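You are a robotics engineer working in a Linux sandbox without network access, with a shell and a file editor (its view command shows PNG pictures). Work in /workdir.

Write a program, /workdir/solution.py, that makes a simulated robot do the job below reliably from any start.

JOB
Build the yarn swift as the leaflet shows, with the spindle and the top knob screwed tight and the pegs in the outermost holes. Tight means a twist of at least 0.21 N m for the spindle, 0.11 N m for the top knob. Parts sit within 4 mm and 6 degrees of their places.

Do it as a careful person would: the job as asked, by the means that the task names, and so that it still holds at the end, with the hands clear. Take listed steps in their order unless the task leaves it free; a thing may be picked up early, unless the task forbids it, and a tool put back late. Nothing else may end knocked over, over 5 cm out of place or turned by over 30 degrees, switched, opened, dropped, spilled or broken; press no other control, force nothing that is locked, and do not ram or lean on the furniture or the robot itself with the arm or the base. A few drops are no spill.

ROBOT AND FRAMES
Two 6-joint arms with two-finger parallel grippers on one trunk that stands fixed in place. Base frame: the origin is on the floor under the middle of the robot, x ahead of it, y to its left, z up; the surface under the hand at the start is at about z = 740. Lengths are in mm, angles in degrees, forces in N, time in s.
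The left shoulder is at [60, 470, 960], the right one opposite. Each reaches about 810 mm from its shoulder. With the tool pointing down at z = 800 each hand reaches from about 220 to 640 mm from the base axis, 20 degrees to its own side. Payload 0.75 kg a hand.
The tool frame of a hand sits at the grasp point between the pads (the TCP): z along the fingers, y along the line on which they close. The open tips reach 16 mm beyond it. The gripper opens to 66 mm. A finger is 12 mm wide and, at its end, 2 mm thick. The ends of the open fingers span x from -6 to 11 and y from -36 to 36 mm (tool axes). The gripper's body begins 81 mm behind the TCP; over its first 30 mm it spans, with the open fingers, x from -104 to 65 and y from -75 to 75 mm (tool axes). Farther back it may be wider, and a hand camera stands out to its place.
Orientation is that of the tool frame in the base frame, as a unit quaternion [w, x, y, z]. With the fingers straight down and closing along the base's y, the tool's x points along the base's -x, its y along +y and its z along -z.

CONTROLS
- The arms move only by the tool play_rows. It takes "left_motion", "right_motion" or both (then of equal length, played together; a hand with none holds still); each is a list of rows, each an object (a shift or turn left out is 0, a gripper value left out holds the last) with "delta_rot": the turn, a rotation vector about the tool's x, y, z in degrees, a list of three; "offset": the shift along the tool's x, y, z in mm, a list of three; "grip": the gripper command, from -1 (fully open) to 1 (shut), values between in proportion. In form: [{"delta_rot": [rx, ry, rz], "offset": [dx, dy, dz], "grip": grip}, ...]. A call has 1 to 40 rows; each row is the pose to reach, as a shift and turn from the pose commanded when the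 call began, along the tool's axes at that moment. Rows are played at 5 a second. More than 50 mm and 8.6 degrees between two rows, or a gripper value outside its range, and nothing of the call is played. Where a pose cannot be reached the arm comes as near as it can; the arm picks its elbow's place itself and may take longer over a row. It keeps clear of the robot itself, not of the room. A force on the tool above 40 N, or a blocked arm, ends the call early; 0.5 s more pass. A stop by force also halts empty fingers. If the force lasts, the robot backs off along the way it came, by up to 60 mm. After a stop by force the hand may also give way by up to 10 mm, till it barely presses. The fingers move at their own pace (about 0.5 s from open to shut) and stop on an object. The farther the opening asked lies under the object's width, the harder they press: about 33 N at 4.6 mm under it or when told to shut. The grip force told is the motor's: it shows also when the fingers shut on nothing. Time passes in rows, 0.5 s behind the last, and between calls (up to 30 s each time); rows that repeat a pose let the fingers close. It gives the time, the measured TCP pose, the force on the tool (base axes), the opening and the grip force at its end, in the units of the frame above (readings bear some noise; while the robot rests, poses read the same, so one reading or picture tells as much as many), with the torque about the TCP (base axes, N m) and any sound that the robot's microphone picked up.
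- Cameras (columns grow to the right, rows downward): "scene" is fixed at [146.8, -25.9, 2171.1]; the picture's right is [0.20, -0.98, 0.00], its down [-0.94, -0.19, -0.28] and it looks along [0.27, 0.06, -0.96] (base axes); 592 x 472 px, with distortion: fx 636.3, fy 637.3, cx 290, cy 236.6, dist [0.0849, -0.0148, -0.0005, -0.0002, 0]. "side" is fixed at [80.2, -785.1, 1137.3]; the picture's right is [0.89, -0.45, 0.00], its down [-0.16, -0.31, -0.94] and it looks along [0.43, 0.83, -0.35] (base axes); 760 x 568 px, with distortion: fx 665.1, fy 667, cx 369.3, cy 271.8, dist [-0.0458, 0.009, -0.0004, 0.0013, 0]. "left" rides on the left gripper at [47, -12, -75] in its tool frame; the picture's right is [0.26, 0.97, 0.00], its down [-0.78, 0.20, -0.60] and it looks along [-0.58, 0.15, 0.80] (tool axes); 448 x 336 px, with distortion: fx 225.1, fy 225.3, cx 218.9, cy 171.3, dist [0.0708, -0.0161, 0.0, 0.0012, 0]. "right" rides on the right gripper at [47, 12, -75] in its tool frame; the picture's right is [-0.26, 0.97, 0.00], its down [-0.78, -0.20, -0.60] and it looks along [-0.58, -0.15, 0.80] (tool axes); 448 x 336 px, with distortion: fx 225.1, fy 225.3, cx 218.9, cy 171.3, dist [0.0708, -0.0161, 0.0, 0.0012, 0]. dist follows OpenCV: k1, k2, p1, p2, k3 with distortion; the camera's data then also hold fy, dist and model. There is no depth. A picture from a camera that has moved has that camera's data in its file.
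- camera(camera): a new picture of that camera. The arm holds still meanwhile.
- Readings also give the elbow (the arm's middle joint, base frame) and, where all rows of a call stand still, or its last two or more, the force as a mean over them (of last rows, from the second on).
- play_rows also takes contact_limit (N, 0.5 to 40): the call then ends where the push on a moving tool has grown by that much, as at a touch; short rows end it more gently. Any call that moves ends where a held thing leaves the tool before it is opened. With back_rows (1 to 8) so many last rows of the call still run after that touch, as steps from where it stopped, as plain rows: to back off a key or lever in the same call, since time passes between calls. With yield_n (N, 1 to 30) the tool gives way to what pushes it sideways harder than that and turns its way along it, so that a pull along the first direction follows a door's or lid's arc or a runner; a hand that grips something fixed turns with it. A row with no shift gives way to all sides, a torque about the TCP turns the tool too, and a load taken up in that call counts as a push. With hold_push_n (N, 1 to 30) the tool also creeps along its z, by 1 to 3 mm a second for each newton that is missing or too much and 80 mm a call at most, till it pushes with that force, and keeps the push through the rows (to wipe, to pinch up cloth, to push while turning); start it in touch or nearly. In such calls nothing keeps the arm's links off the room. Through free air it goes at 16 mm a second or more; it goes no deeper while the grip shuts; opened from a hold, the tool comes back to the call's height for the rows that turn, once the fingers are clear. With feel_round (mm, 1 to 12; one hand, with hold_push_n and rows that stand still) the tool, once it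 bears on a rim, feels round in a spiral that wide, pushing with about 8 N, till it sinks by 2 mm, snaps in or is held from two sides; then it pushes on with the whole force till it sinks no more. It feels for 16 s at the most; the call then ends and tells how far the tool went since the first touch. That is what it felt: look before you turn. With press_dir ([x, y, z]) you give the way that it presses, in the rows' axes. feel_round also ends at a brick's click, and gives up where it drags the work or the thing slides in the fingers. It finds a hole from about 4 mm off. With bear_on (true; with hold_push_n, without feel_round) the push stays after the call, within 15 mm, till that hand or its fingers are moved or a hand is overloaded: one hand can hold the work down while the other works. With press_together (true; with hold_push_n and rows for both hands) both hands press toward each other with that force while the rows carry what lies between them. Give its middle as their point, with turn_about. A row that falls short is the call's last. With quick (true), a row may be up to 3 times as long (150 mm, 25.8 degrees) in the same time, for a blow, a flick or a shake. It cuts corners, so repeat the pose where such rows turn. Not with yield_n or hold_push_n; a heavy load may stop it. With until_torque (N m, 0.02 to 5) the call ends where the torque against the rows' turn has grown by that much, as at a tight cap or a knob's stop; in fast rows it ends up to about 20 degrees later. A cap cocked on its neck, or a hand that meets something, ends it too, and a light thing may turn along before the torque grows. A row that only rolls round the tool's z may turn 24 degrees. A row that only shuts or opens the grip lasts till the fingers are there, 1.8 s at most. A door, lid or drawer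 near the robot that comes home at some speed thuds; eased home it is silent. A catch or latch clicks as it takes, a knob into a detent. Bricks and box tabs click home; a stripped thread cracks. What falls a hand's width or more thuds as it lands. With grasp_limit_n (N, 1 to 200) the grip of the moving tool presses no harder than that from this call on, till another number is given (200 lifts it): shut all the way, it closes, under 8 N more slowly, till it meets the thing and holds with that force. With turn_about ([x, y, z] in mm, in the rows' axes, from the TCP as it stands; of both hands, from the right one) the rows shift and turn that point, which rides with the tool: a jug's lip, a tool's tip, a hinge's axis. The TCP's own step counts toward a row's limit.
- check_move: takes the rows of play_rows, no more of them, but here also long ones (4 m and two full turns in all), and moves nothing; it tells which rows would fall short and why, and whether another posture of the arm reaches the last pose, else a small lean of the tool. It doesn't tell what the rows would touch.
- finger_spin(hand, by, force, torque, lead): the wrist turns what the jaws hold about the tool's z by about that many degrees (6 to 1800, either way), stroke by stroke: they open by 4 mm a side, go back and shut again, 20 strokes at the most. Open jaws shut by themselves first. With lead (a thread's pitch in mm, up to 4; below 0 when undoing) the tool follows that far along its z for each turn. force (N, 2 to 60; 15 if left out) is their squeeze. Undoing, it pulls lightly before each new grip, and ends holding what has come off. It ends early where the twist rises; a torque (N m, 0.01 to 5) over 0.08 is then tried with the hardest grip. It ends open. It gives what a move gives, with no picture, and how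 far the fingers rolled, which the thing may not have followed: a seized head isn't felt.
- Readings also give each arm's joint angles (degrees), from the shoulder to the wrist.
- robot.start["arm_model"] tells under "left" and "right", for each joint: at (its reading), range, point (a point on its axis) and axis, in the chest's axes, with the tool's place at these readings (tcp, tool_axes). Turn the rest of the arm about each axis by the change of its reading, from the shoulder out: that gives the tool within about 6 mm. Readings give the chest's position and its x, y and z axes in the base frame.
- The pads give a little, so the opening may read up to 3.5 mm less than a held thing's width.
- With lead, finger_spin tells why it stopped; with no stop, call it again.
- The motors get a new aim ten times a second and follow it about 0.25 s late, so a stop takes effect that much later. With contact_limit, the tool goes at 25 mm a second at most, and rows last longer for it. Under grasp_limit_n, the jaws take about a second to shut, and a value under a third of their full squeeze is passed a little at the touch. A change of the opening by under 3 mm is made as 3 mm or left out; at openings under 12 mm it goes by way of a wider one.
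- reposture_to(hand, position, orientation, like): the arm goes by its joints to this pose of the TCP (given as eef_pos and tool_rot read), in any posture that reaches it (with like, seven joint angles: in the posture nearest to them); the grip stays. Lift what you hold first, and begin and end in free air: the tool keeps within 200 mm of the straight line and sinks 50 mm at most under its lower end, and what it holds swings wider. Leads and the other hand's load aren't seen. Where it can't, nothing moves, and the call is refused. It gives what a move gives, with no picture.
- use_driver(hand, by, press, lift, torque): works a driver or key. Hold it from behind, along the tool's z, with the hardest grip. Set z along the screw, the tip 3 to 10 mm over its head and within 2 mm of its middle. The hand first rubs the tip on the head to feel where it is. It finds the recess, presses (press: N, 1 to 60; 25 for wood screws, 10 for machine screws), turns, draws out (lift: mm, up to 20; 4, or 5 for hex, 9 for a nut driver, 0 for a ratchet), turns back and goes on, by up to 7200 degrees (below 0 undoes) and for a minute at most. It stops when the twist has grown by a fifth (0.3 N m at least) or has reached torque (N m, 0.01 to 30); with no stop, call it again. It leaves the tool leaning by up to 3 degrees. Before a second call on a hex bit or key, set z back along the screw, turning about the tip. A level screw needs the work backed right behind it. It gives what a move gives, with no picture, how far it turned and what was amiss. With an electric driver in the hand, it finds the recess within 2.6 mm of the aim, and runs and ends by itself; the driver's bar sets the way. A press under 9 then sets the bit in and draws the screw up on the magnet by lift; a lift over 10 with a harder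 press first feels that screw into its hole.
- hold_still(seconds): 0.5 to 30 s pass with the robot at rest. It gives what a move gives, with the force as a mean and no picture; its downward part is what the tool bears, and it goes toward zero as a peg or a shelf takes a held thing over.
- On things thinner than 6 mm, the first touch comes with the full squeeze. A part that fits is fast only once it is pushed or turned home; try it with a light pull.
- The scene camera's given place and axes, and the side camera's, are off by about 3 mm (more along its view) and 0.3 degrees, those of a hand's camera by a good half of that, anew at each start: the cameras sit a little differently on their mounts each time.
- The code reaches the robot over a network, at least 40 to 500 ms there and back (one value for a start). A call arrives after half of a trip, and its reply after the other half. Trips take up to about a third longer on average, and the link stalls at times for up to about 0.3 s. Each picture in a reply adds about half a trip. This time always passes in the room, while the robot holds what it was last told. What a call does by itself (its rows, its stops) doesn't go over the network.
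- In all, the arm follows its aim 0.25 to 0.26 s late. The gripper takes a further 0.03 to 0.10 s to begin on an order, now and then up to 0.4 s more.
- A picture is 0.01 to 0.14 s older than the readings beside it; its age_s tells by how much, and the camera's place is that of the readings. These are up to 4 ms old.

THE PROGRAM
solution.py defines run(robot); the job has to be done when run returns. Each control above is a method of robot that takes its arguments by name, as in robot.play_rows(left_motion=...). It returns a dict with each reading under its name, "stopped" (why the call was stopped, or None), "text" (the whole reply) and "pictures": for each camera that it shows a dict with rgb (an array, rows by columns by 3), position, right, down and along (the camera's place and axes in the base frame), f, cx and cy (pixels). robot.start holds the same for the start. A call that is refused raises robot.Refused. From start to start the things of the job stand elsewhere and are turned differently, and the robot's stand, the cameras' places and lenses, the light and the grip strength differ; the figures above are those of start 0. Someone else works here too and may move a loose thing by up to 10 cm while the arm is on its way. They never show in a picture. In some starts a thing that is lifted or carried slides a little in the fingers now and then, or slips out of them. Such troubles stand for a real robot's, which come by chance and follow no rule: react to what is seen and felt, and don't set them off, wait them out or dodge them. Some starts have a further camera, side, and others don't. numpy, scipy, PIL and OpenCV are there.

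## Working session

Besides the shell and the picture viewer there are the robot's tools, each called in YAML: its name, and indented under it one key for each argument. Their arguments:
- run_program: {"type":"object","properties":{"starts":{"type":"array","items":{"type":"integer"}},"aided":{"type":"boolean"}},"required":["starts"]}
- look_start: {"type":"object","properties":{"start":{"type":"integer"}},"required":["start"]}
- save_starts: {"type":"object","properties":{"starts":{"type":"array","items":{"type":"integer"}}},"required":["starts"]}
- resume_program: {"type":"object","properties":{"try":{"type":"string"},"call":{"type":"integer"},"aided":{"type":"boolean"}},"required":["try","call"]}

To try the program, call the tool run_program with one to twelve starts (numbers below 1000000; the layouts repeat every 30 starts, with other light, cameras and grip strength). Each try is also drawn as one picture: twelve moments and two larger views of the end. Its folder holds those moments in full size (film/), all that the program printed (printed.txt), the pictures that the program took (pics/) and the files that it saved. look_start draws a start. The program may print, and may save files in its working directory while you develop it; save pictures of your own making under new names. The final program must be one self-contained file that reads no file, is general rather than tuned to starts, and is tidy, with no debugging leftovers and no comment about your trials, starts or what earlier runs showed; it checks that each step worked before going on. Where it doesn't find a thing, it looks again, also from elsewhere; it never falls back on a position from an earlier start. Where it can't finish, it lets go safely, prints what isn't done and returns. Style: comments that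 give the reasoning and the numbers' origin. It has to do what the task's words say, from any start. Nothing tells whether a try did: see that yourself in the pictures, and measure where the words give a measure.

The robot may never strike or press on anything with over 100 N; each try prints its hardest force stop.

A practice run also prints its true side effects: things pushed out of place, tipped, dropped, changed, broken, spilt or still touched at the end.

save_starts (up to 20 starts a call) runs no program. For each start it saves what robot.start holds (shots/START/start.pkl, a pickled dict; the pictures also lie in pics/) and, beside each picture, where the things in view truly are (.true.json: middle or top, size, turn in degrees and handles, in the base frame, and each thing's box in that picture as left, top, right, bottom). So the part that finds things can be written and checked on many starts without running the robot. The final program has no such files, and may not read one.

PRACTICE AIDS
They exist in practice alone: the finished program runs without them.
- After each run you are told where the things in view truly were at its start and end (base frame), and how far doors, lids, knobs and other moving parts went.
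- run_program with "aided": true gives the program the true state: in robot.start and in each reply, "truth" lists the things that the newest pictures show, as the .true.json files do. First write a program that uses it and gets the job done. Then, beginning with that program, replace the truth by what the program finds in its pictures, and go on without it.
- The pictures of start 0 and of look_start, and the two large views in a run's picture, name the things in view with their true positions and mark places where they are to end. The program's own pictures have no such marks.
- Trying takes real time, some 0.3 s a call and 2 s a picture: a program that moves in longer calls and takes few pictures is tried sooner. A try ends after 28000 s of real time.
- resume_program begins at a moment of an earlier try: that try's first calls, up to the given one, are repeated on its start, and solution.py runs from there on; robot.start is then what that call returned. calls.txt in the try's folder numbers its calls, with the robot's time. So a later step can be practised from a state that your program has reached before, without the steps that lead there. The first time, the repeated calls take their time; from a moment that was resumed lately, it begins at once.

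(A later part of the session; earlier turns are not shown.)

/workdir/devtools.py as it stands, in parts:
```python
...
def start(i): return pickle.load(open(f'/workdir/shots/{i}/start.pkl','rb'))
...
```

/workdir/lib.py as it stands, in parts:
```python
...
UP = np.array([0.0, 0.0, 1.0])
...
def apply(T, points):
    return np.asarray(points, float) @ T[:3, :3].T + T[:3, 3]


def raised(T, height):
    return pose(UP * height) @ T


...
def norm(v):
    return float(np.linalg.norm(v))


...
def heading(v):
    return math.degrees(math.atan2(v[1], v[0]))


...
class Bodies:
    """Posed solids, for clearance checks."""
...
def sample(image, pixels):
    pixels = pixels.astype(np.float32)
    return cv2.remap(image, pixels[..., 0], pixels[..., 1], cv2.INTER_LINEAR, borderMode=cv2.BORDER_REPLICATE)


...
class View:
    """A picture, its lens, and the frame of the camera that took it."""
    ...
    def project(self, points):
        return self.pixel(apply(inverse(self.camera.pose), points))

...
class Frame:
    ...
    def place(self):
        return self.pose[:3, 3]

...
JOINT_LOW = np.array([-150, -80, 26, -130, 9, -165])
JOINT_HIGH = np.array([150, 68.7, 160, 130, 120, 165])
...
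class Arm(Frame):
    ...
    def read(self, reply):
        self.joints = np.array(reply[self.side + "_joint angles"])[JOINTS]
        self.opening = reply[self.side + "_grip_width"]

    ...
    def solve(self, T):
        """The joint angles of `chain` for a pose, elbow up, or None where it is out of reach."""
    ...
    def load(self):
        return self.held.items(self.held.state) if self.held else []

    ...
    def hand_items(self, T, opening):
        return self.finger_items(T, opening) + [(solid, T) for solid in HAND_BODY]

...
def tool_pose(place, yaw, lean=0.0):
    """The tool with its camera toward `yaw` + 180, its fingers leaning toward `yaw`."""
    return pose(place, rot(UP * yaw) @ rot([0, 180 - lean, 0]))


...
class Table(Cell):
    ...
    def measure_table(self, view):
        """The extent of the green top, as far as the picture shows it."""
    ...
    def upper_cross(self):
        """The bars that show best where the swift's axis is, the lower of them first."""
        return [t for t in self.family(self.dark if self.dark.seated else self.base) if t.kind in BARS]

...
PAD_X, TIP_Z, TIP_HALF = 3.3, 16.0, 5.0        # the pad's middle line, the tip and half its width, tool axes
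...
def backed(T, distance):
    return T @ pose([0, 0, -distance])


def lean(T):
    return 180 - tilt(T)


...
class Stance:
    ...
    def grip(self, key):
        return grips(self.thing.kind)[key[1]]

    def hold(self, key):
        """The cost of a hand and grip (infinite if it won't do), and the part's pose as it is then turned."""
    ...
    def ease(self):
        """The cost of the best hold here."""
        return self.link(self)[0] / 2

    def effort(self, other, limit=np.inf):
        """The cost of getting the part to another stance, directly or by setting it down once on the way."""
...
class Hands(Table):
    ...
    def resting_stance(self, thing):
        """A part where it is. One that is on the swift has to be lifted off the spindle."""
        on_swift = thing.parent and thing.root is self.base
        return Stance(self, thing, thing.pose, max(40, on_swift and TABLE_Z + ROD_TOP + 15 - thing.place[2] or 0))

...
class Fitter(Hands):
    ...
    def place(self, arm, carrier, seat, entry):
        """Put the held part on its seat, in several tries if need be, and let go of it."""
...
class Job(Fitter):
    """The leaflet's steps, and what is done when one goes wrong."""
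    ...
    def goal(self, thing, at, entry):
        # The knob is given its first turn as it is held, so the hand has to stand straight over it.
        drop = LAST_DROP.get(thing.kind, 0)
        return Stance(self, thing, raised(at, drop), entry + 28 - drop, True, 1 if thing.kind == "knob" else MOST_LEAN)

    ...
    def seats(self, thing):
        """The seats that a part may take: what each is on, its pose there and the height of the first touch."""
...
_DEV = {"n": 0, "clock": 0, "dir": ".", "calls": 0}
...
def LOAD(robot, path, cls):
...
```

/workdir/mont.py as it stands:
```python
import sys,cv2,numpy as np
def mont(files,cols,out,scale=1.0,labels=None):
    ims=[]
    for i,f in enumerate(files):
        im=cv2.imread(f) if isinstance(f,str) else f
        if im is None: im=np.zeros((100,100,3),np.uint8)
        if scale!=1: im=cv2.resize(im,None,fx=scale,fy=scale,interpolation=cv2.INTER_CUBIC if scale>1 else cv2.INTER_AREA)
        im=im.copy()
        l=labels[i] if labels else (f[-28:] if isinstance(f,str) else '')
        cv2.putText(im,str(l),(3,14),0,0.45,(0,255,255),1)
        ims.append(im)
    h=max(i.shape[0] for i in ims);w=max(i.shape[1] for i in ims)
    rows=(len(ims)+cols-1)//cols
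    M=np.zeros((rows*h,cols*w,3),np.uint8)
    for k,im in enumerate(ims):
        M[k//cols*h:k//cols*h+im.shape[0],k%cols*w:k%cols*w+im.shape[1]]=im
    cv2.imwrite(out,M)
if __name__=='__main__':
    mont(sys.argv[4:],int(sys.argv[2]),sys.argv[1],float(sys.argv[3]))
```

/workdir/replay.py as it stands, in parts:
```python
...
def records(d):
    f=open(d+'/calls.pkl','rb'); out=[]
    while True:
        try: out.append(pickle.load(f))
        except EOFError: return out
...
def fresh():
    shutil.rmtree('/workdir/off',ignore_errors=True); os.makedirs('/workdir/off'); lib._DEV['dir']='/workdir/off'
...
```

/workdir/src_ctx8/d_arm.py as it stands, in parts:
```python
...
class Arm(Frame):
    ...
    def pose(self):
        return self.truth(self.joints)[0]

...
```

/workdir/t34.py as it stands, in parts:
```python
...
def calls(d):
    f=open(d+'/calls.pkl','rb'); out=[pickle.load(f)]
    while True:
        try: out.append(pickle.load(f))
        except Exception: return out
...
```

View /workdir/v/a.png

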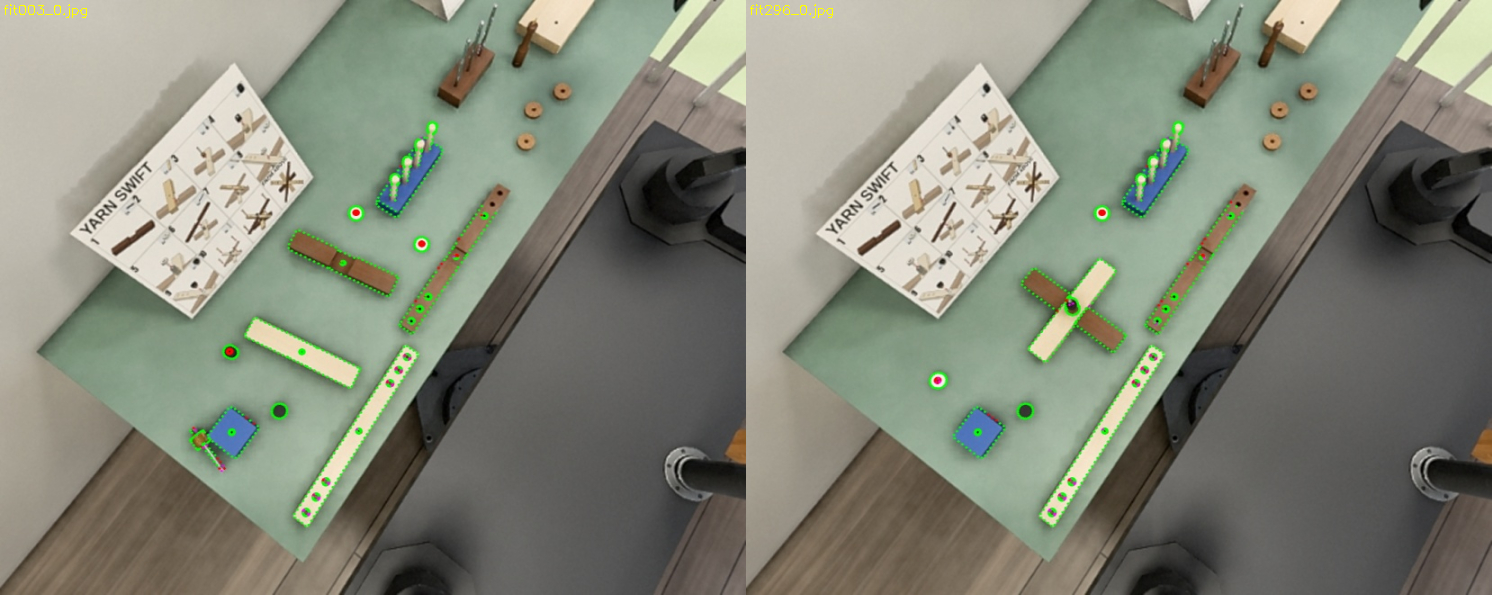

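```bash
cd /workdir && export OMP_NUM_THREADS=1 OPENBLAS_NUM_THREADS=1 && cat > t38.py <<'E'
import replay,lib,numpy as np
replay.fresh()
for st in ('state_basebar_24.pkl','state_washer_296.pkl'):
    job=lib.LOAD(None,'runs/034_start82/'+st,lib.Job)
    print(st,[w.place for w in job.washers],job.low,job.high)
    print('clutter',[(c.corners.min(0).round(),c.corners.max(0).round()) for c,_ in job.clutter])
    print('leaf',[(T[:3,3].round(),lib.heading(T[:,0]),s.corners.max(0)) for s,T in job.leaflets])
    w=min(job.washers,key=lambda w:w.place[1]+1000*(w.place[0]<500))
    s=job.resting_stance(w); print(w.place,'ease',s.ease())
    for k in s.bounds:
        c,T=s.hold(k)
        if c<np.inf: print('  ',k[0].side,round(lib.lean(T@s.grip(k).tool)),round(c,2),round(lib.heading((T@s.grip(k).tool)[:,0])))
    if 'washer' in st:
        for carrier,seat,entry in job.seats(w):
            g=job.goal(w,carrier.pose@seat,entry); print('goal ease',g.ease(), s.effort(g))
E
python3 t38.py; cat t16.py; cat src/d_arm.py | sed -n 1,187p | head -c 11000
```

```text
state_basebar_24.pkl [array([599.55, -97.66, 740.  ]), array([ 434.84, -121.74,  740.  ])] [  100 -1000] [955 545]
clutter [(array([ 744., -671.,  740.]), array([ 786., -650.,  760.])), (array([ 714., -701.,  740.]), array([ 747., -656.,  760.])), (array([ 564., -638.,  740.]), array([ 627., -464.,  930.])), (array([ 498., -707.,  740.]), array([ 531., -641.,  930.])), (array([ 411., -581.,  740.]), array([ 429., -542.,  760.])), (array([199., 206., 740.]), array([245., 281., 930.])), (array([183., 454., 740.]), array([255., 535., 930.])), (array([ 108., -992.,  740.]), array([ 189., -806.,  930.]))]
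leaf [(array([ 736., -118.,  740.]), -1.6249763575247582, array([205.  , 435.17, 277.  ])), (array([ 439., -880.,  740.]), -1.101706115206369, array([205.  , 168.03, 277.  ])), (array([ 100., -727.,  740.]), -10.30484646876603, array([205.  , 481.57, 277.  ]))]
[599.55 -97.66 740.  ] ease inf
state_washer_296.pkl [array([599.62, -97.23, 740.  ]), array([656.91, 409.03, 740.  ])] [  100 -1000] [955 545]
clutter [(array([ 743., -673.,  740.]), array([ 788., -646.,  760.])), (array([ 714., -701.,  740.]), array([ 747., -656.,  760.])), (array([ 564., -638.,  740.]), array([ 627., -464.,  930.])), (array([ 496., -708.,  740.]), array([ 533., -637.,  930.])), (array([ 411., -581.,  740.]), array([ 429., -542.,  760.])), (array([225., 325., 740.]), array([252., 412., 930.])), (array([190., 195., 740.]), array([250., 299., 930.])), (array([183., 454., 740.]), array([258., 535., 930.])), (array([ 108., -992.,  740.]), array([ 189., -806.,  930.]))]
leaf [(array([ 736., -118.,  740.]), -1.6249763575247582, array([205.  , 435.17, 277.  ])), (array([ 439., -880.,  740.]), -1.101706115206369, array([205.  , 168.03, 277.  ])), (array([ 100., -727.,  740.]), -10.30484646876603, array([205.  , 481.57, 277.  ]))]
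[599.62 -97.23 740.  ] ease inf
goal ease 0.4237655805076275 inf
"""Offline: play the plan with parts that teleport."""
from t15 import *
import sys,time
class Dry(Job):
    def pick(s,stance,key):
        a=key[0]; t=stance.thing; s.log.append('%s:%s%d'%(t.kind,a.side[0],lean(stance.hold(key)[1]@stance.grip(key).tool))+"*"*bool(stance.grip(key).cost>0)+"!"*bool(stance.hold(key)[0]>2.5))
        a.held=t; t.seated=False
    def set_down(s,arm,goal,look=True):
        t=arm.held; t.attach(None,goal,np.zeros(6)); arm.held=None; s.log[-1]+='>(%d,%d)'%tuple(goal[:2,3])
    def mount(s,goal,parent,entry):
        arm,T=s.fetch(goal); t=arm.held; arm.held=None; t.attach(parent,T,np.zeros(6)); t.seated=True
    def screw(s,t,seat,*a):
        t.state[2,3]=seat; t.tight=True
        arm=min(s.arms,key=lambda a:norm((t.place-a.shoulder)[:2]))
        for h in (0,100 if t.kind=='spindle' else 45): s.over_axis(arm,t,h,0)
    def reach_for(s,*a): raise StopIteration
    def swing(s,angle):
        try: Job.swing(s,angle)
        except StopIteration: pass
        s.dark.state=s.dark.state@spin(angle); s.log.append('swing%d'%angle)
    def review(s): pass
    def free_bar(s,bar):
        plan=bar.kind in BARS and not bar.parent and s.resting_stance(bar).ease()==np.inf and s.drag_plan(bar)
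        if plan:
            bar.lay(bar.pose@pose([0,plan[2],0]),0); s.log.append('DRAG %s %s%d %d'%(bar.kind,plan[0].side[0],lean(plan[1]),plan[2]))
def dry(i):
    c=Dry(R(i)); view=View(c.robot.start['pictures']['scene'],c.cameras['scene']); c.measure_table(view)
    for p in c.pegs: p.parent=c.part['peg block']
    for k,T in truth(i):
        t=next((t for t in c.things if t.kind==k and not t.known),None)
        if t and k!='peg': c.suppose(t,T)
    if not c.part['peg block'].known: c.find(view,c.part['peg block'],ATTITUDES['peg block'])
    if not c.part['spindle block'].known: c.suppose(c.part['spindle block'],pose([468,490,740]))
    c.find_leaflets(view); c.leaflets=[l for l in c.leaflets if l[1][0,3]>450]; c.find_clutter(view)
    for a in c.arms:
        o=np.sign(a.shoulder[1]); a.joints=a.solve(tool_pose(a.shoulder+[210,o*170,110],o*39))
    c.surveyed=c.sorted_out=True; c.log=[]; lib.SAVE=lambda *a:None
    return c
if __name__=='__main__':
    ims=[]
    for i in map(int,sys.argv[2:]):
        c=dry(i); t=time.time(); err=''
        try:
            while c.to_do(): c.advance()
        except Trouble as e: err='FAIL '+str(e)
        print(i,'%.0fs'%(time.time()-t),' '.join(c.log).replace(' bar','').replace(' arm',''),err,flush=True)
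        ims.append(draw(c,c.reserved,str(i)+' '+err))
    sheet(ims,sys.argv[1])
# ---------------------------------------------------------------- arms

class Trouble(Exception):
    """A step did not come out as planned."""


JOINTS = [0, 1, 3, 4, 5, 6]           # of the seven readings; the third is a dummy
# Narrower than the joints' ranges: room for the lag, and away from the stretched elbow and straight wrist.
JOINT_LOW = np.array([-150, -80, 26, -130, 9, -165])
JOINT_HIGH = np.array([150, 68.7, 160, 130, 120, 165])
STIFFNESS = np.array([5, 5, 5, 1, 1, 0.18])       # N m a degree, from force readings against the lag
FULL_OPENING = 66.0
ROW_MM, ROW_DEGREES = 42, 7.6          # a little under the limits between two rows


def read_pose(reply, side):
    w, x, y, z = reply[side + "_tool_rot"]
    return pose(reply[side + "_eef_pos"], Rotation.from_quat([x, y, z, w]).as_matrix())


class Arm(Frame):
    """An arm as its readings and commands have it, and, as a frame, where its tool truly is.

    The two differ by errors that the filter learns from the hand camera: six joint zeros (the tool is
    said to be 2 to 6 degrees off), the shoulder's place and tilt, two link lengths and three joints' sag.
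    """
    ERRORS = [1.5, 0.7, 0.7, 3.5, 2.0, 3.5] + [3.0] * 3 + [0.15] * 2 + [1.0] * 2 + [0.1, 0.2, 0.4]

    def __init__(self, belief, start, side):
        super().__init__(belief, None, np.zeros(len(self.ERRORS)), self.ERRORS)
        model = start["arm_model"][side]
        points = np.array(model["point"]) + start["chest position"]
        self.side, self.shoulder, self.sense = side, points[1], round(model["axis"][0][2])
        upper = points[3] - points[1]
        self.lengths = norm(upper), norm(points[5] - points[3]), norm(np.subtract(model["tcp"], model["point"][5]))
        self.crank = math.degrees(math.atan2(upper @ np.cross(model["axis"][1], UP), upper[2])) - model["at"][1]
        self.read(start)
        self.command = read_pose(start, side)
        # A joint comes to rest short of its command by an offset (sag) and, against its way, by a dead
        # band (friction). These first values, from small steps to and fro, are refined after each move.
        self.lag = np.array([[0, -0.3, 0.1, -0.1, -0.2, 0], [0.28, 0.68, 0.42, 0.17, 0.15, 0.3]]).T
        self.lag_cov = np.tile(np.diag([0.5 ** 2, 0.06 ** 2]), (6, 1, 1))
        # The tool trembles a little about the modelled pose; each picture has its own share of that.
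        self.tool = Frame(belief, self, np.eye(4), np.zeros(6))
        self.mount = inverse(self.command) @ camera_pose(start["pictures"][side])
        self.camera = Frame(belief, self.tool, self.mount, [1.7] * 3 + [0.25] * 3)
        self.fingers = {s: Thing(belief, "finger", FINGERS[s]) for s in FINGERS}
        self.held = self.grip = self.origin = None
        self.parked, self.pictures = False, 1

    def read(self, reply):
        self.joints = np.array(reply[self.side + "_joint angles"])[JOINTS]
        self.opening = reply[self.side + "_grip_width"]

    def chain(self, q):
        """The tool's pose, and a point and the axis of each joint."""
        turn = rot(UP * self.sense * q[0])
        upper, fore = turn @ rot([0, q[1] + self.crank, 0]), turn @ rot([0, q[1] + q[2], 0])
        roll = fore @ rot(UP * self.sense * q[3])
        axes = roll @ rot([0, q[4], 0]) @ rot(UP * self.sense * q[5])
        elbow = self.shoulder + upper[:, 2] * self.lengths[0]
        wrist = elbow + fore[:, 2] * self.lengths[1]
        return (pose(wrist + axes[:, 2] * self.lengths[2], axes),
                np.array([self.shoulder, self.shoulder, elbow, wrist, wrist, wrist]),
                np.array([UP * self.sense, turn[:, 1], turn[:, 1], fore[:, 2] * self.sense, roll[:, 1],
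                          axes[:, 2] * self.sense]))

    def solve(self, T):
        """The joint angles of `chain` for a pose, elbow up, or None where it is out of reach."""
        upper, fore, hand = self.lengths
        wrist = T[:3, 3] - hand * T[:3, 2] - self.shoulder
        span = norm(wrist)
        if not 50 < span < upper + fore:
            return None
        slope = math.degrees(math.acos(wrist[2] / span))
        first, second = (math.degrees(math.acos((a * a + span * span - b * b) / (2 * a * span)))
                         for a, b in ((upper, fore), (fore, upper)))
        M = (rot(UP * heading(wrist)) @ rot([0, slope + second, 0])).T @ T[:3, :3]
        return np.array([self.sense * heading(wrist), slope - first - self.crank, first + second + self.crank,
                         self.sense * heading(M[:, 2]), tilt(M), self.sense * heading([-M[2, 0], M[2, 1]])])

    def truth(self, q):
        """The tool's true pose at joint readings q, and the twist that each of the arm's errors gives it."""
        T, points, axes = self.chain(q + self.state[:6])
        hinges = turns(axes, points)
        # Sag goes with the moment (N m) of about 10 N at the hand, which is most of the load.
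        moments = (np.cross(T[:3, 3] - 100 * T[:3, 2] - points, -UP / 100) * axes).sum(1)
        basis = np.hstack([hinges, shifts(np.eye(3)), turns(np.eye(3)[:2], self.shoulder),
                           shifts(unit(np.diff(points[1:4], axis=0))), (hinges * moments)[:, [1, 2, 4]]])
        return nudge(T, basis[:, 6:] @ self.state[6:], np.zeros(3)), basis

    @property
    def pose(self):
        return self.truth(self.joints)[0]

    def twists(self):
        result = np.zeros((6, len(self.belief.cov)))
        result[:, self.slot] = self.truth(self.joints)[1]
        return result

    def correct(self, step):
        self.state = self.state + step

    def reach(self, T, spare=-3.0):
        """The joint readings that truly put the tool at T, or None if that is not `spare` degrees within range."""
        aim = T
        for _ in range(2):
            q = self.solve(aim)
            if q is None:
                return None
            aim = aim @ inverse(self.truth(q - self.state[:6])[0]) @ T
        q = self.solve(aim)
        if q is None:
            return None
        q = q - self.state[:6]
        return q if ((q > JOINT_LOW + spare) & (q < JOINT_HIGH - spare)).all() else None

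    def pressing(self, q, force):
        """Joint readings past q by as much as makes the soft joints press straight down with a force."""
        T, points, axes = self.chain(q)
        return q + (np.cross(T[:3, 3] - points, -UP * force / 1000) * axes).sum(1) / STIFFNESS

    def lifted(self, q, height):
        """Joint readings like q with the tool as near to `height` as reach allows, and never lower."""
        T = self.chain(q)[0]
        wrist = T[:3, 3] - self.lengths[2] * T[:3, 2] - self.shoulder
        goal = wrist + UP * max(0, height - T[2, 3])
        longest = max(norm(wrist), sum(self.lengths[:2]) - 25)
        goal[:2] *= min(1, math.sqrt(longest ** 2 - goal[2] ** 2) / norm(goal[:2]))
        return np.clip(self.solve(pose(goal - wrist) @ T), JOINT_LOW, JOINT_HIGH)

    def rows(self, corners, pace):
        """Joint readings from corner to corner at a share of the rows' limits, easing in and out."""
        path = []
        for a, b in zip(corners, corners[1:]):
            poses = [self.chain(a + (b - a) * share)[0] for share in np.linspace(0, 1, 9)]
            mm, degrees = 8 * np.max([apart(A, B) for A, B in zip(poses, poses[1:])], 0)
            count = math.ceil(max(mm / ROW_MM, degrees / ROW_DEGREES) / pace)
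            if count:
                speed = np.minimum(np.minimum(np.arange(count + 2), np.arange(count + 2)[::-1]) + 1, 3)
                path += [a + (b - a) * share for share in np.cumsum(speed) / speed.sum()]
        return path or [corners[-1]]

    def load(self):
        return self.held.items(self.held.state) if self.held else []

    def finger_items(self, T, opening):
        return [(solid, T @ pose([0, side * opening / 2, 0])) for side in FINGERS for solid in FINGERS[side]]

    def hand_items(self, T, opening):
        return self.finger_items(T, opening) + [(solid, T) for solid in HAND_BODY]

    def link_items(self, q):
        _, points, axes = self.chain(q)
        return [(ARM_LINK, pose(a, np.c_[np.cross(axes[1], unit(b - a)), axes[1], unit(b - a)]))
                for a, b in zip(points[1:3], points[2:4])]

    def items(self):
        return self.hand_items(self.pose, self.opening) + self.link_items(self.joints)

    def commands(self, path):
        """Commanded poses for a path of joint readings, with the lag added, and each joint's last way."""
        way, last, poses = np.zeros(6), self.joints, []
        for q in path:
            way, last = np.where(np.abs(q - last) > 0.03, np.sign(q - last), way), q
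            poses.append(self.chain(q + self.lag[:, 0] + self.lag[:, 1] * way)[0])
        return poses, way

    def learn_lag(self, way, travel):
        """Refine each joint's lag from a free move; its offset drifts as the posture changes."""
        commanded = self.solve(self.command)
        if commanded is None or np.abs(commanded - self.joints).max() > 6:
            return self.resync()
        self.lag_cov[:, 0, 0] += 0.05 ** 2 + (0.008 * travel) ** 2
        for i in np.nonzero(way)[0]:
            row = np.array([1, way[i]])
            gain = self.lag_cov[i] @ row / (row @ self.lag_cov[i] @ row + 0.15 ** 2)
            self.lag[i] += gain * (commanded[i] - self.joints[i] - row @ self.lag[i])
            self.lag_cov[i] -= np.outer(gain, row @ self.lag_cov[i])
        self.lag[:, 1] = np.clip(self.lag[:, 1], 0.05, 1.5)

    def resync(self):
        """After a stop, the commanded pose is the measured one."""
        self.command = self.chain(self.joints)[0]
        self.lag_cov[:, 0, 0] += 0.5 ** 2
```

```bash
cd /workdir && export OMP_NUM_THREADS=1 OPENBLAS_NUM_THREADS=1 && cat > t39.py <<'E'
import replay,lib,numpy as np
from lib import *
replay.fresh()
job=lib.LOAD(None,'runs/034_start82/state_basebar_24.pkl',lib.Job)
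w=job.washers[0]; s=job.resting_stance(w); print(job.left.lengths)
for arm in job.arms:
    print(arm.side,' yaw:',*['%7d'%y for y in range(-75,46,10)])
    for L in (-52,-45,-40,-34,-29,-24,-18,18,24,29,34,40,45,52):
        row=[]
        for yaw in range(-75,46,10):
            T=tool_pose(w.place+UP*4.5,yaw if L>0 else yaw+180,L)@pose([-PAD_X,0,-TIP_Z])
            qs=[arm.solve(a) for a in (T,raised(T,40),backed(T,60))]
            if any(q is None for q in qs): row.append('      -'); continue
            qs=qs-arm.state[:6]; spare=np.minimum(qs-JOINT_LOW,JOINT_HIGH-qs).min(0)
            room=[job.room(arm,q,45,[],s.obstacles,30,False) for q in qs]
            row.append('%3d/%d:%d'%(min(room),spare.argmin(),spare.min()) if min(room)>-8 else '      x')
        print('%9d '%L,*['%7s'%r for r in row], '%.0f'%(Bodies(arm.hand_items(T,45)).low[:,2].min()-740))
E
python3 t39.py
```

```text
(305.8314895493923, 300.0737742622637, 199.65209740946875)
left  yaw:     -75     -65     -55     -45     -35     -25     -15      -5       5      15      25      35      45
      -52        -       -       -       -       -       -       -       -       -       -       -       -       - -15
      -45        -       -       -       -       -       -       -       -       -       -       -       -       - 1
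      -40        -       -       -       -       -       -       -       -       -       -       -       -       - 1
      -34        -       -       -       -       -       -       -       -       -       -       -       -       - 2
      -29        -       -       -       -       -       -       -       -       -       -       -       -       - 2
      -24        -       -       -       -       -       -       -       -       -       -       -       -       - 3
      -18        -       -       -       -       -       -       -       -       -       -       -       -       - 3
       18        -       -       -       -       -       -       -       -       -       -       -       -       - 3
       24        -       -       -       -       -       -       -       -       -       -       -       -       - 2
       29        -       -       -       -       -       -       -       -       -       -       -       -       - 2
       34        -       -       -       -       -       -       -       -       -       -       -       -       - 2
       40        -       -       -       -       -       -       -       -       -       -       -       -       - 1
       45        -       -       -       -       -       -       -       -       -       -       -       -       - 1
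       52        -       -       -       -       -       -       -       -       -       -       -       -       - 1
right  yaw:     -75     -65     -55     -45     -35     -25     -15      -5       5      15      25      35      45
      -52        -       -       -       -       -       x       x       x       x       x       x       x       x -15
      -45        -       -       -       -       -       x       x       x       x       x       x       x       x 1
      -40        -       -       -       -       -       x       x       x       x       x       x       x       x 1
      -34        -       -       -       -       -       x       x       x       x       x       x       x       x 2
      -29        -       -       -       -       -       -       x       x       x       x       x       x       x 2
      -24        -       -       -       -       -       -       x       x       x       x       x       x       x 3
      -18        -       -       -       -       -       -       -       x       x       x       x       x       x 3
       18        -       -       -       -       -       -       -       -       x       x       x       x       x 3
       24        -       -       -       -       -       -       x       x       x       x       x       x       x 2
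       29        -       -       -       -       -       -       x       x       x       x       x       x       x 2
       34        -       -       -       -       -       x       x       x       x       x       x       x       x 2
       40        -       -       -       -       -       x       x       x       x       x       x       x       x 1
       45        -       -       -       -       -       x       x       x       x       x       x       x       x 1
       52        -       -       -       -       -       x       x       x       x       x       x       x       x 1
```

```bash
cd /workdir && export OMP_NUM_THREADS=1 OPENBLAS_NUM_THREADS=1 && cat > t40.py <<'E'
"""grey at the outermost holes in the overviews of the peg steps"""
import replay,lib,numpy as np,glob,re,pickle
from lib import *
replay.fresh()
full=[];empty=[]
for d in sorted(glob.glob('runs/03[34]_start*')):
    sts=sorted(glob.glob(d+'/state_peg_*.pkl'))
    if not sts: continue
    rec=replay.records(d)
    for st in sts:
        job=lib.LOAD(None,st,lib.Job); call=lib._DEV['calls']; name,kw,r=rec[call]
        if kw.get('camera')!='scene': continue
        view=View(r['pictures']['scene'],job.cameras['scene'])
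        for bar in job.upper_cross():
            for side in (-1,1):
                ring=[(0,0),(2,0),(-2,0),(0,2),(0,-2)]
                g=sample(view.grey,view.project(apply(bar.pose,[[(side*x+dx,dy,18) for dx,dy in ring] for x in (181,148,115,131.5,90)]))).mean(1)
                v=(g[0]-min(g[1:3]))/(min(g[3:])-min(g[1:3]))
                has=any(p.seated and norm(p.place-apply(bar.pose,[side*181,0,2]))<20 for p in job.pegs)
                (full if has else empty).append((round(float(v),2),d[5:].replace('_start',':'),call,bar.kind[0],g.round().astype(int).tolist()))
full.sort(); empty.sort()
print(len(full),len(empty)); print(*full[:9],sep='\n'); print(*empty[-6:],sep='\n')
E
python3 t40.py; cat t37.py t15.py | head -60
```

```text
88 144
(0.0, '034:77', 709, 'd', [5, 5, 6, 98, 95])
(0.0, '034:77', 738, 'd', [5, 5, 4, 97, 96])
(0.01, '034:77', 691, 'd', [4, 5, 4, 100, 95])
(0.42, '033:56', 669, 'l', [103, 16, 18, 223, 229])
(0.45, '034:68', 601, 'l', [127, 50, 64, 219, 225])
(0.47, '033:41', 629, 'l', [111, 14, 10, 228, 233])
(0.48, '033:41', 675, 'l', [119, 16, 10, 236, 236])
(0.48, '034:87', 738, 'l', [110, 17, 16, 214, 217])
(0.5, '034:77', 738, 'l', [105, 13, 17, 197, 199])
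(0.11, '033:56', 565, 'd', [28, 18, 15, 152, 138])
(0.11, '034:64', 582, 'd', [11, 5, 3, 86, 74])
(0.13, '033:43', 554, 'l', [58, 35, 56, 205, 207])
(0.13, '034:64', 625, 'l', [43, 20, 39, 201, 205])
(0.13, '034:64', 710, 'l', [42, 20, 27, 198, 194])
(0.28, '034:76', 494, 'd', [25, 4, 4, 88, 82])
"""The survey's finds against the truth: on the runs' overviews and on the saved starts."""
from devtools import *
import lib,replay,sys,re
from multiprocessing import Pool
lib.SHOW=lambda *a:None; lib.LOG=lambda *a:None
class R:
    Refused=RuntimeError
    def __init__(s,st): s.start=st
def one(src):
    if src.isdigit(): st=start(int(src)); pic=st['pictures']['scene']; i=int(src); last=st
    else:
        f=open(src+'/calls.pkl','rb'); st=pickle.load(f); i=int(src.split('start')[1])%30; last=st
        while True:
            n,k,r=pickle.load(f)
            if n=='camera': pic=r['pictures']['scene']; break
            last=r
    c=Job(R(st))
    for a in c.arms: a.read(last)
    c.overview=lambda: View(pic,c.cameras['scene']); c.calibrate=lambda a:None
    c.survey(); out=[]; T=truth(i)
    for t in c.things:
        if t.kind=='peg': continue
        kinds=('spacer','knob') if t.kind in ('spacer','knob') else (t.kind,)
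        cand=[x for k,x in T if k in kinds]
        if not cand: continue
        if not t.known: out.append(t.kind+' missing'); continue
        x=min(cand,key=lambda x:norm(apply(x,t.mid)-t.centre)); d=norm((apply(x,t.mid)-t.centre)[:2])
        a=wrap(heading(x[:,2])-heading(t.pose[:,2])) if t.kind=='spindle' else 0
        if d>14 or abs(a)>10: out.append('%s off %.0f %.0f'%(t.kind,d,a))
    return src.replace('runs/','')+': '+', '.join(out) if out else ''
if __name__=='__main__':
    src=sorted(glob.glob('runs/03[1-9]_start*')+glob.glob('runs/0[4-9]*_start*'))
    src=[s for s in src if open(s+'/log.txt').read(4) in ('[3 9','[3 8','[2 5','[3 1','[2 6','[3 7','[2 7','[4 1','[2 8')]+([str(i) for i in range(30)] if len(sys.argv)>1 else [])
    with Pool(2) as p: print(len(src),' | '.join(x for x in p.map(one,src,1) if x))
"""Offline: survey from the start picture (arms not parked), keep the table, leaflets, clutter; parts from truth."""
from devtools import *
import lib, os
lib._DEV['dir']='/workdir/off'; os.makedirs('off',exist_ok=True)
class R:
    Refused=RuntimeError
    def __init__(s,i): s.start=start(i)
def cell(i,cls=Table):
    c=cls(R(i)); view=View(c.robot.start['pictures']['scene'],c.cameras['scene'])
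    c.measure_table(view)
    for k,T in sorted(truth(i),key=lambda a:a[0]=='peg'):
        if k=='peg': continue
        t=next((t for t in c.things if t.kind==k and not t.known),None)
        if t: c.put(t,T,1)
    c.find_leaflets(view); c.find_clutter(view)
    for a in c.arms:
        o=np.sign(a.shoulder[1]); a.joints=a.solve(tool_pose(a.shoulder+[210,o*170,110],o*39))
    return c,view
COL={TABLE:(150,150,150),DARK:(30,50,120),LIGHT:(130,200,230),WHITE:(255,255,255),BLACK:(0,0,0),BLUE:(200,80,30),BRASS:(0,160,200),STEEL:(200,200,200),HOLE:(0,0,0),ROBOT:(60,60,60)}
def px(p): return np.round(np.c_[(750-p[:,1])*.28,(1000-p[:,0])*.28]).astype(np.int32)
def draw(c,extra=(),label=''):
    im=np.full((260,420,3),90,np.uint8)
    cv2.fillConvexPoly(im,px(np.array([c.low,[c.low[0],c.high[1]],c.high,[c.high[0],c.low[1]]])),(110,150,110))
    for s,T in c.standing():
        cv2.fillConvexPoly(im,cv2.convexHull(px(apply(T,s.corners))),COL[s.material])
    for s,T in extra:
```

```bash
cd /workdir && export OMP_NUM_THREADS=1 OPENBLAS_NUM_THREADS=1 && cat > t41.py <<'E'
"""table extent in the runs' overviews; draws the plans"""
from devtools import *
import lib,replay,sys,re,t15
lib.SHOW=lambda *a:None; lib.LOG=lambda *a:None
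class R:
    Refused=RuntimeError
    def __init__(s,st): s.start=st
def job(src):
    if src.isdigit(): st=start(int(src)); pic=st['pictures']['scene']; last=st
    else:
        f=open(src+'/calls.pkl','rb'); st=pickle.load(f); last=st
        while True:
            n,k,r=pickle.load(f)
            if n=='camera': pic=r['pictures']['scene']; break
            last=r
    c=Job(R(st))
    for a in c.arms: a.read(last)
    return c,View(pic,c.cameras['scene'])
def sources():
    src=sorted(glob.glob('runs/03[1-9]_start*')+glob.glob('runs/0[4-9]*_start*'))
    return [s for s in src if re.match(r'\[[234] ',open(s+'/log.txt').read(4))]
if __name__=='__main__':
    for s in sources()+[str(i) for i in range(30)]:
        c,view=job(s); c.measure_table(view)
        print(s.replace('runs/','').replace('_start',':'),*c.low,*c.high,end=' | ')
E
python3 t41.py
```

```text
031:0 255 -640 940 490 | 031:13 210 -1000 900 495 | 031:14 210 -820 905 495 | 031:19 205 -1000 910 495 | 031:3 210 -515 900 600 | 031:7 210 -575 860 605 | 032:0 255 -640 940 490 | 032:13 210 -1000 900 495 | 032:14 210 -820 905 495 | 032:19 205 -1000 910 495 | 032:5 220 -915 910 645 | 032:9 195 -570 850 545 | 033:30 255 -645 955 495 | 033:32 185 -700 820 455 | 033:39 185 -630 845 535 | 033:40 210 -675 860 600 | 033:41 205 -815 900 440 | 033:43 210 -665 905 500 | 033:52 265 -595 955 545 | 033:56 215 -750 905 495 | 034:61 260 -830 955 550 | 034:62 165 -1000 845 450 | 034:64 210 -1000 910 545 | 034:68 210 -525 910 710 | 034:75 210 -955 900 485 | 034:76 200 -1000 895 555 | 034:77 175 -730 845 645 | 034:78 210 -610 885 590 | 034:82 100 -1000 955 545 | 034:87 205 -600 900 600 | 0 255 -640 940 490 | 1 135 -945 950 545 | 2 200 -1000 855 445 | 3 210 -515 900 595 | 4 215 -550 905 545 | 5 220 -925 910 645 | 6 210 -485 855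 595 | 7 210 -575 865 600 | 8 205 -755 905 700 | 9 185 -570 845 550 | 10 165 -745 835 605 | 11 215 -960 895 455 | 12 180 -635 845 450 | 13 210 -1000 900 495 | 14 210 -860 905 495 | 15 210 -1000 895 500 | 16 205 -735 905 545 | 17 215 -545 855 635 | 18 210 -505 905 600 | 19 205 -1000 910 495 | 20 270 -615 960 650 | 21 215 -920 895 495 | 22 260 -605 960 555 | 23 215 -1000 895 595 | 24 265 -455 900 590 | 25 200 -970 860 555 | 26 210 -655 900 495 | 27 220 -705 910 605 | 28 210 -580 900 495 | 29 205 -665 910 495 | 
```

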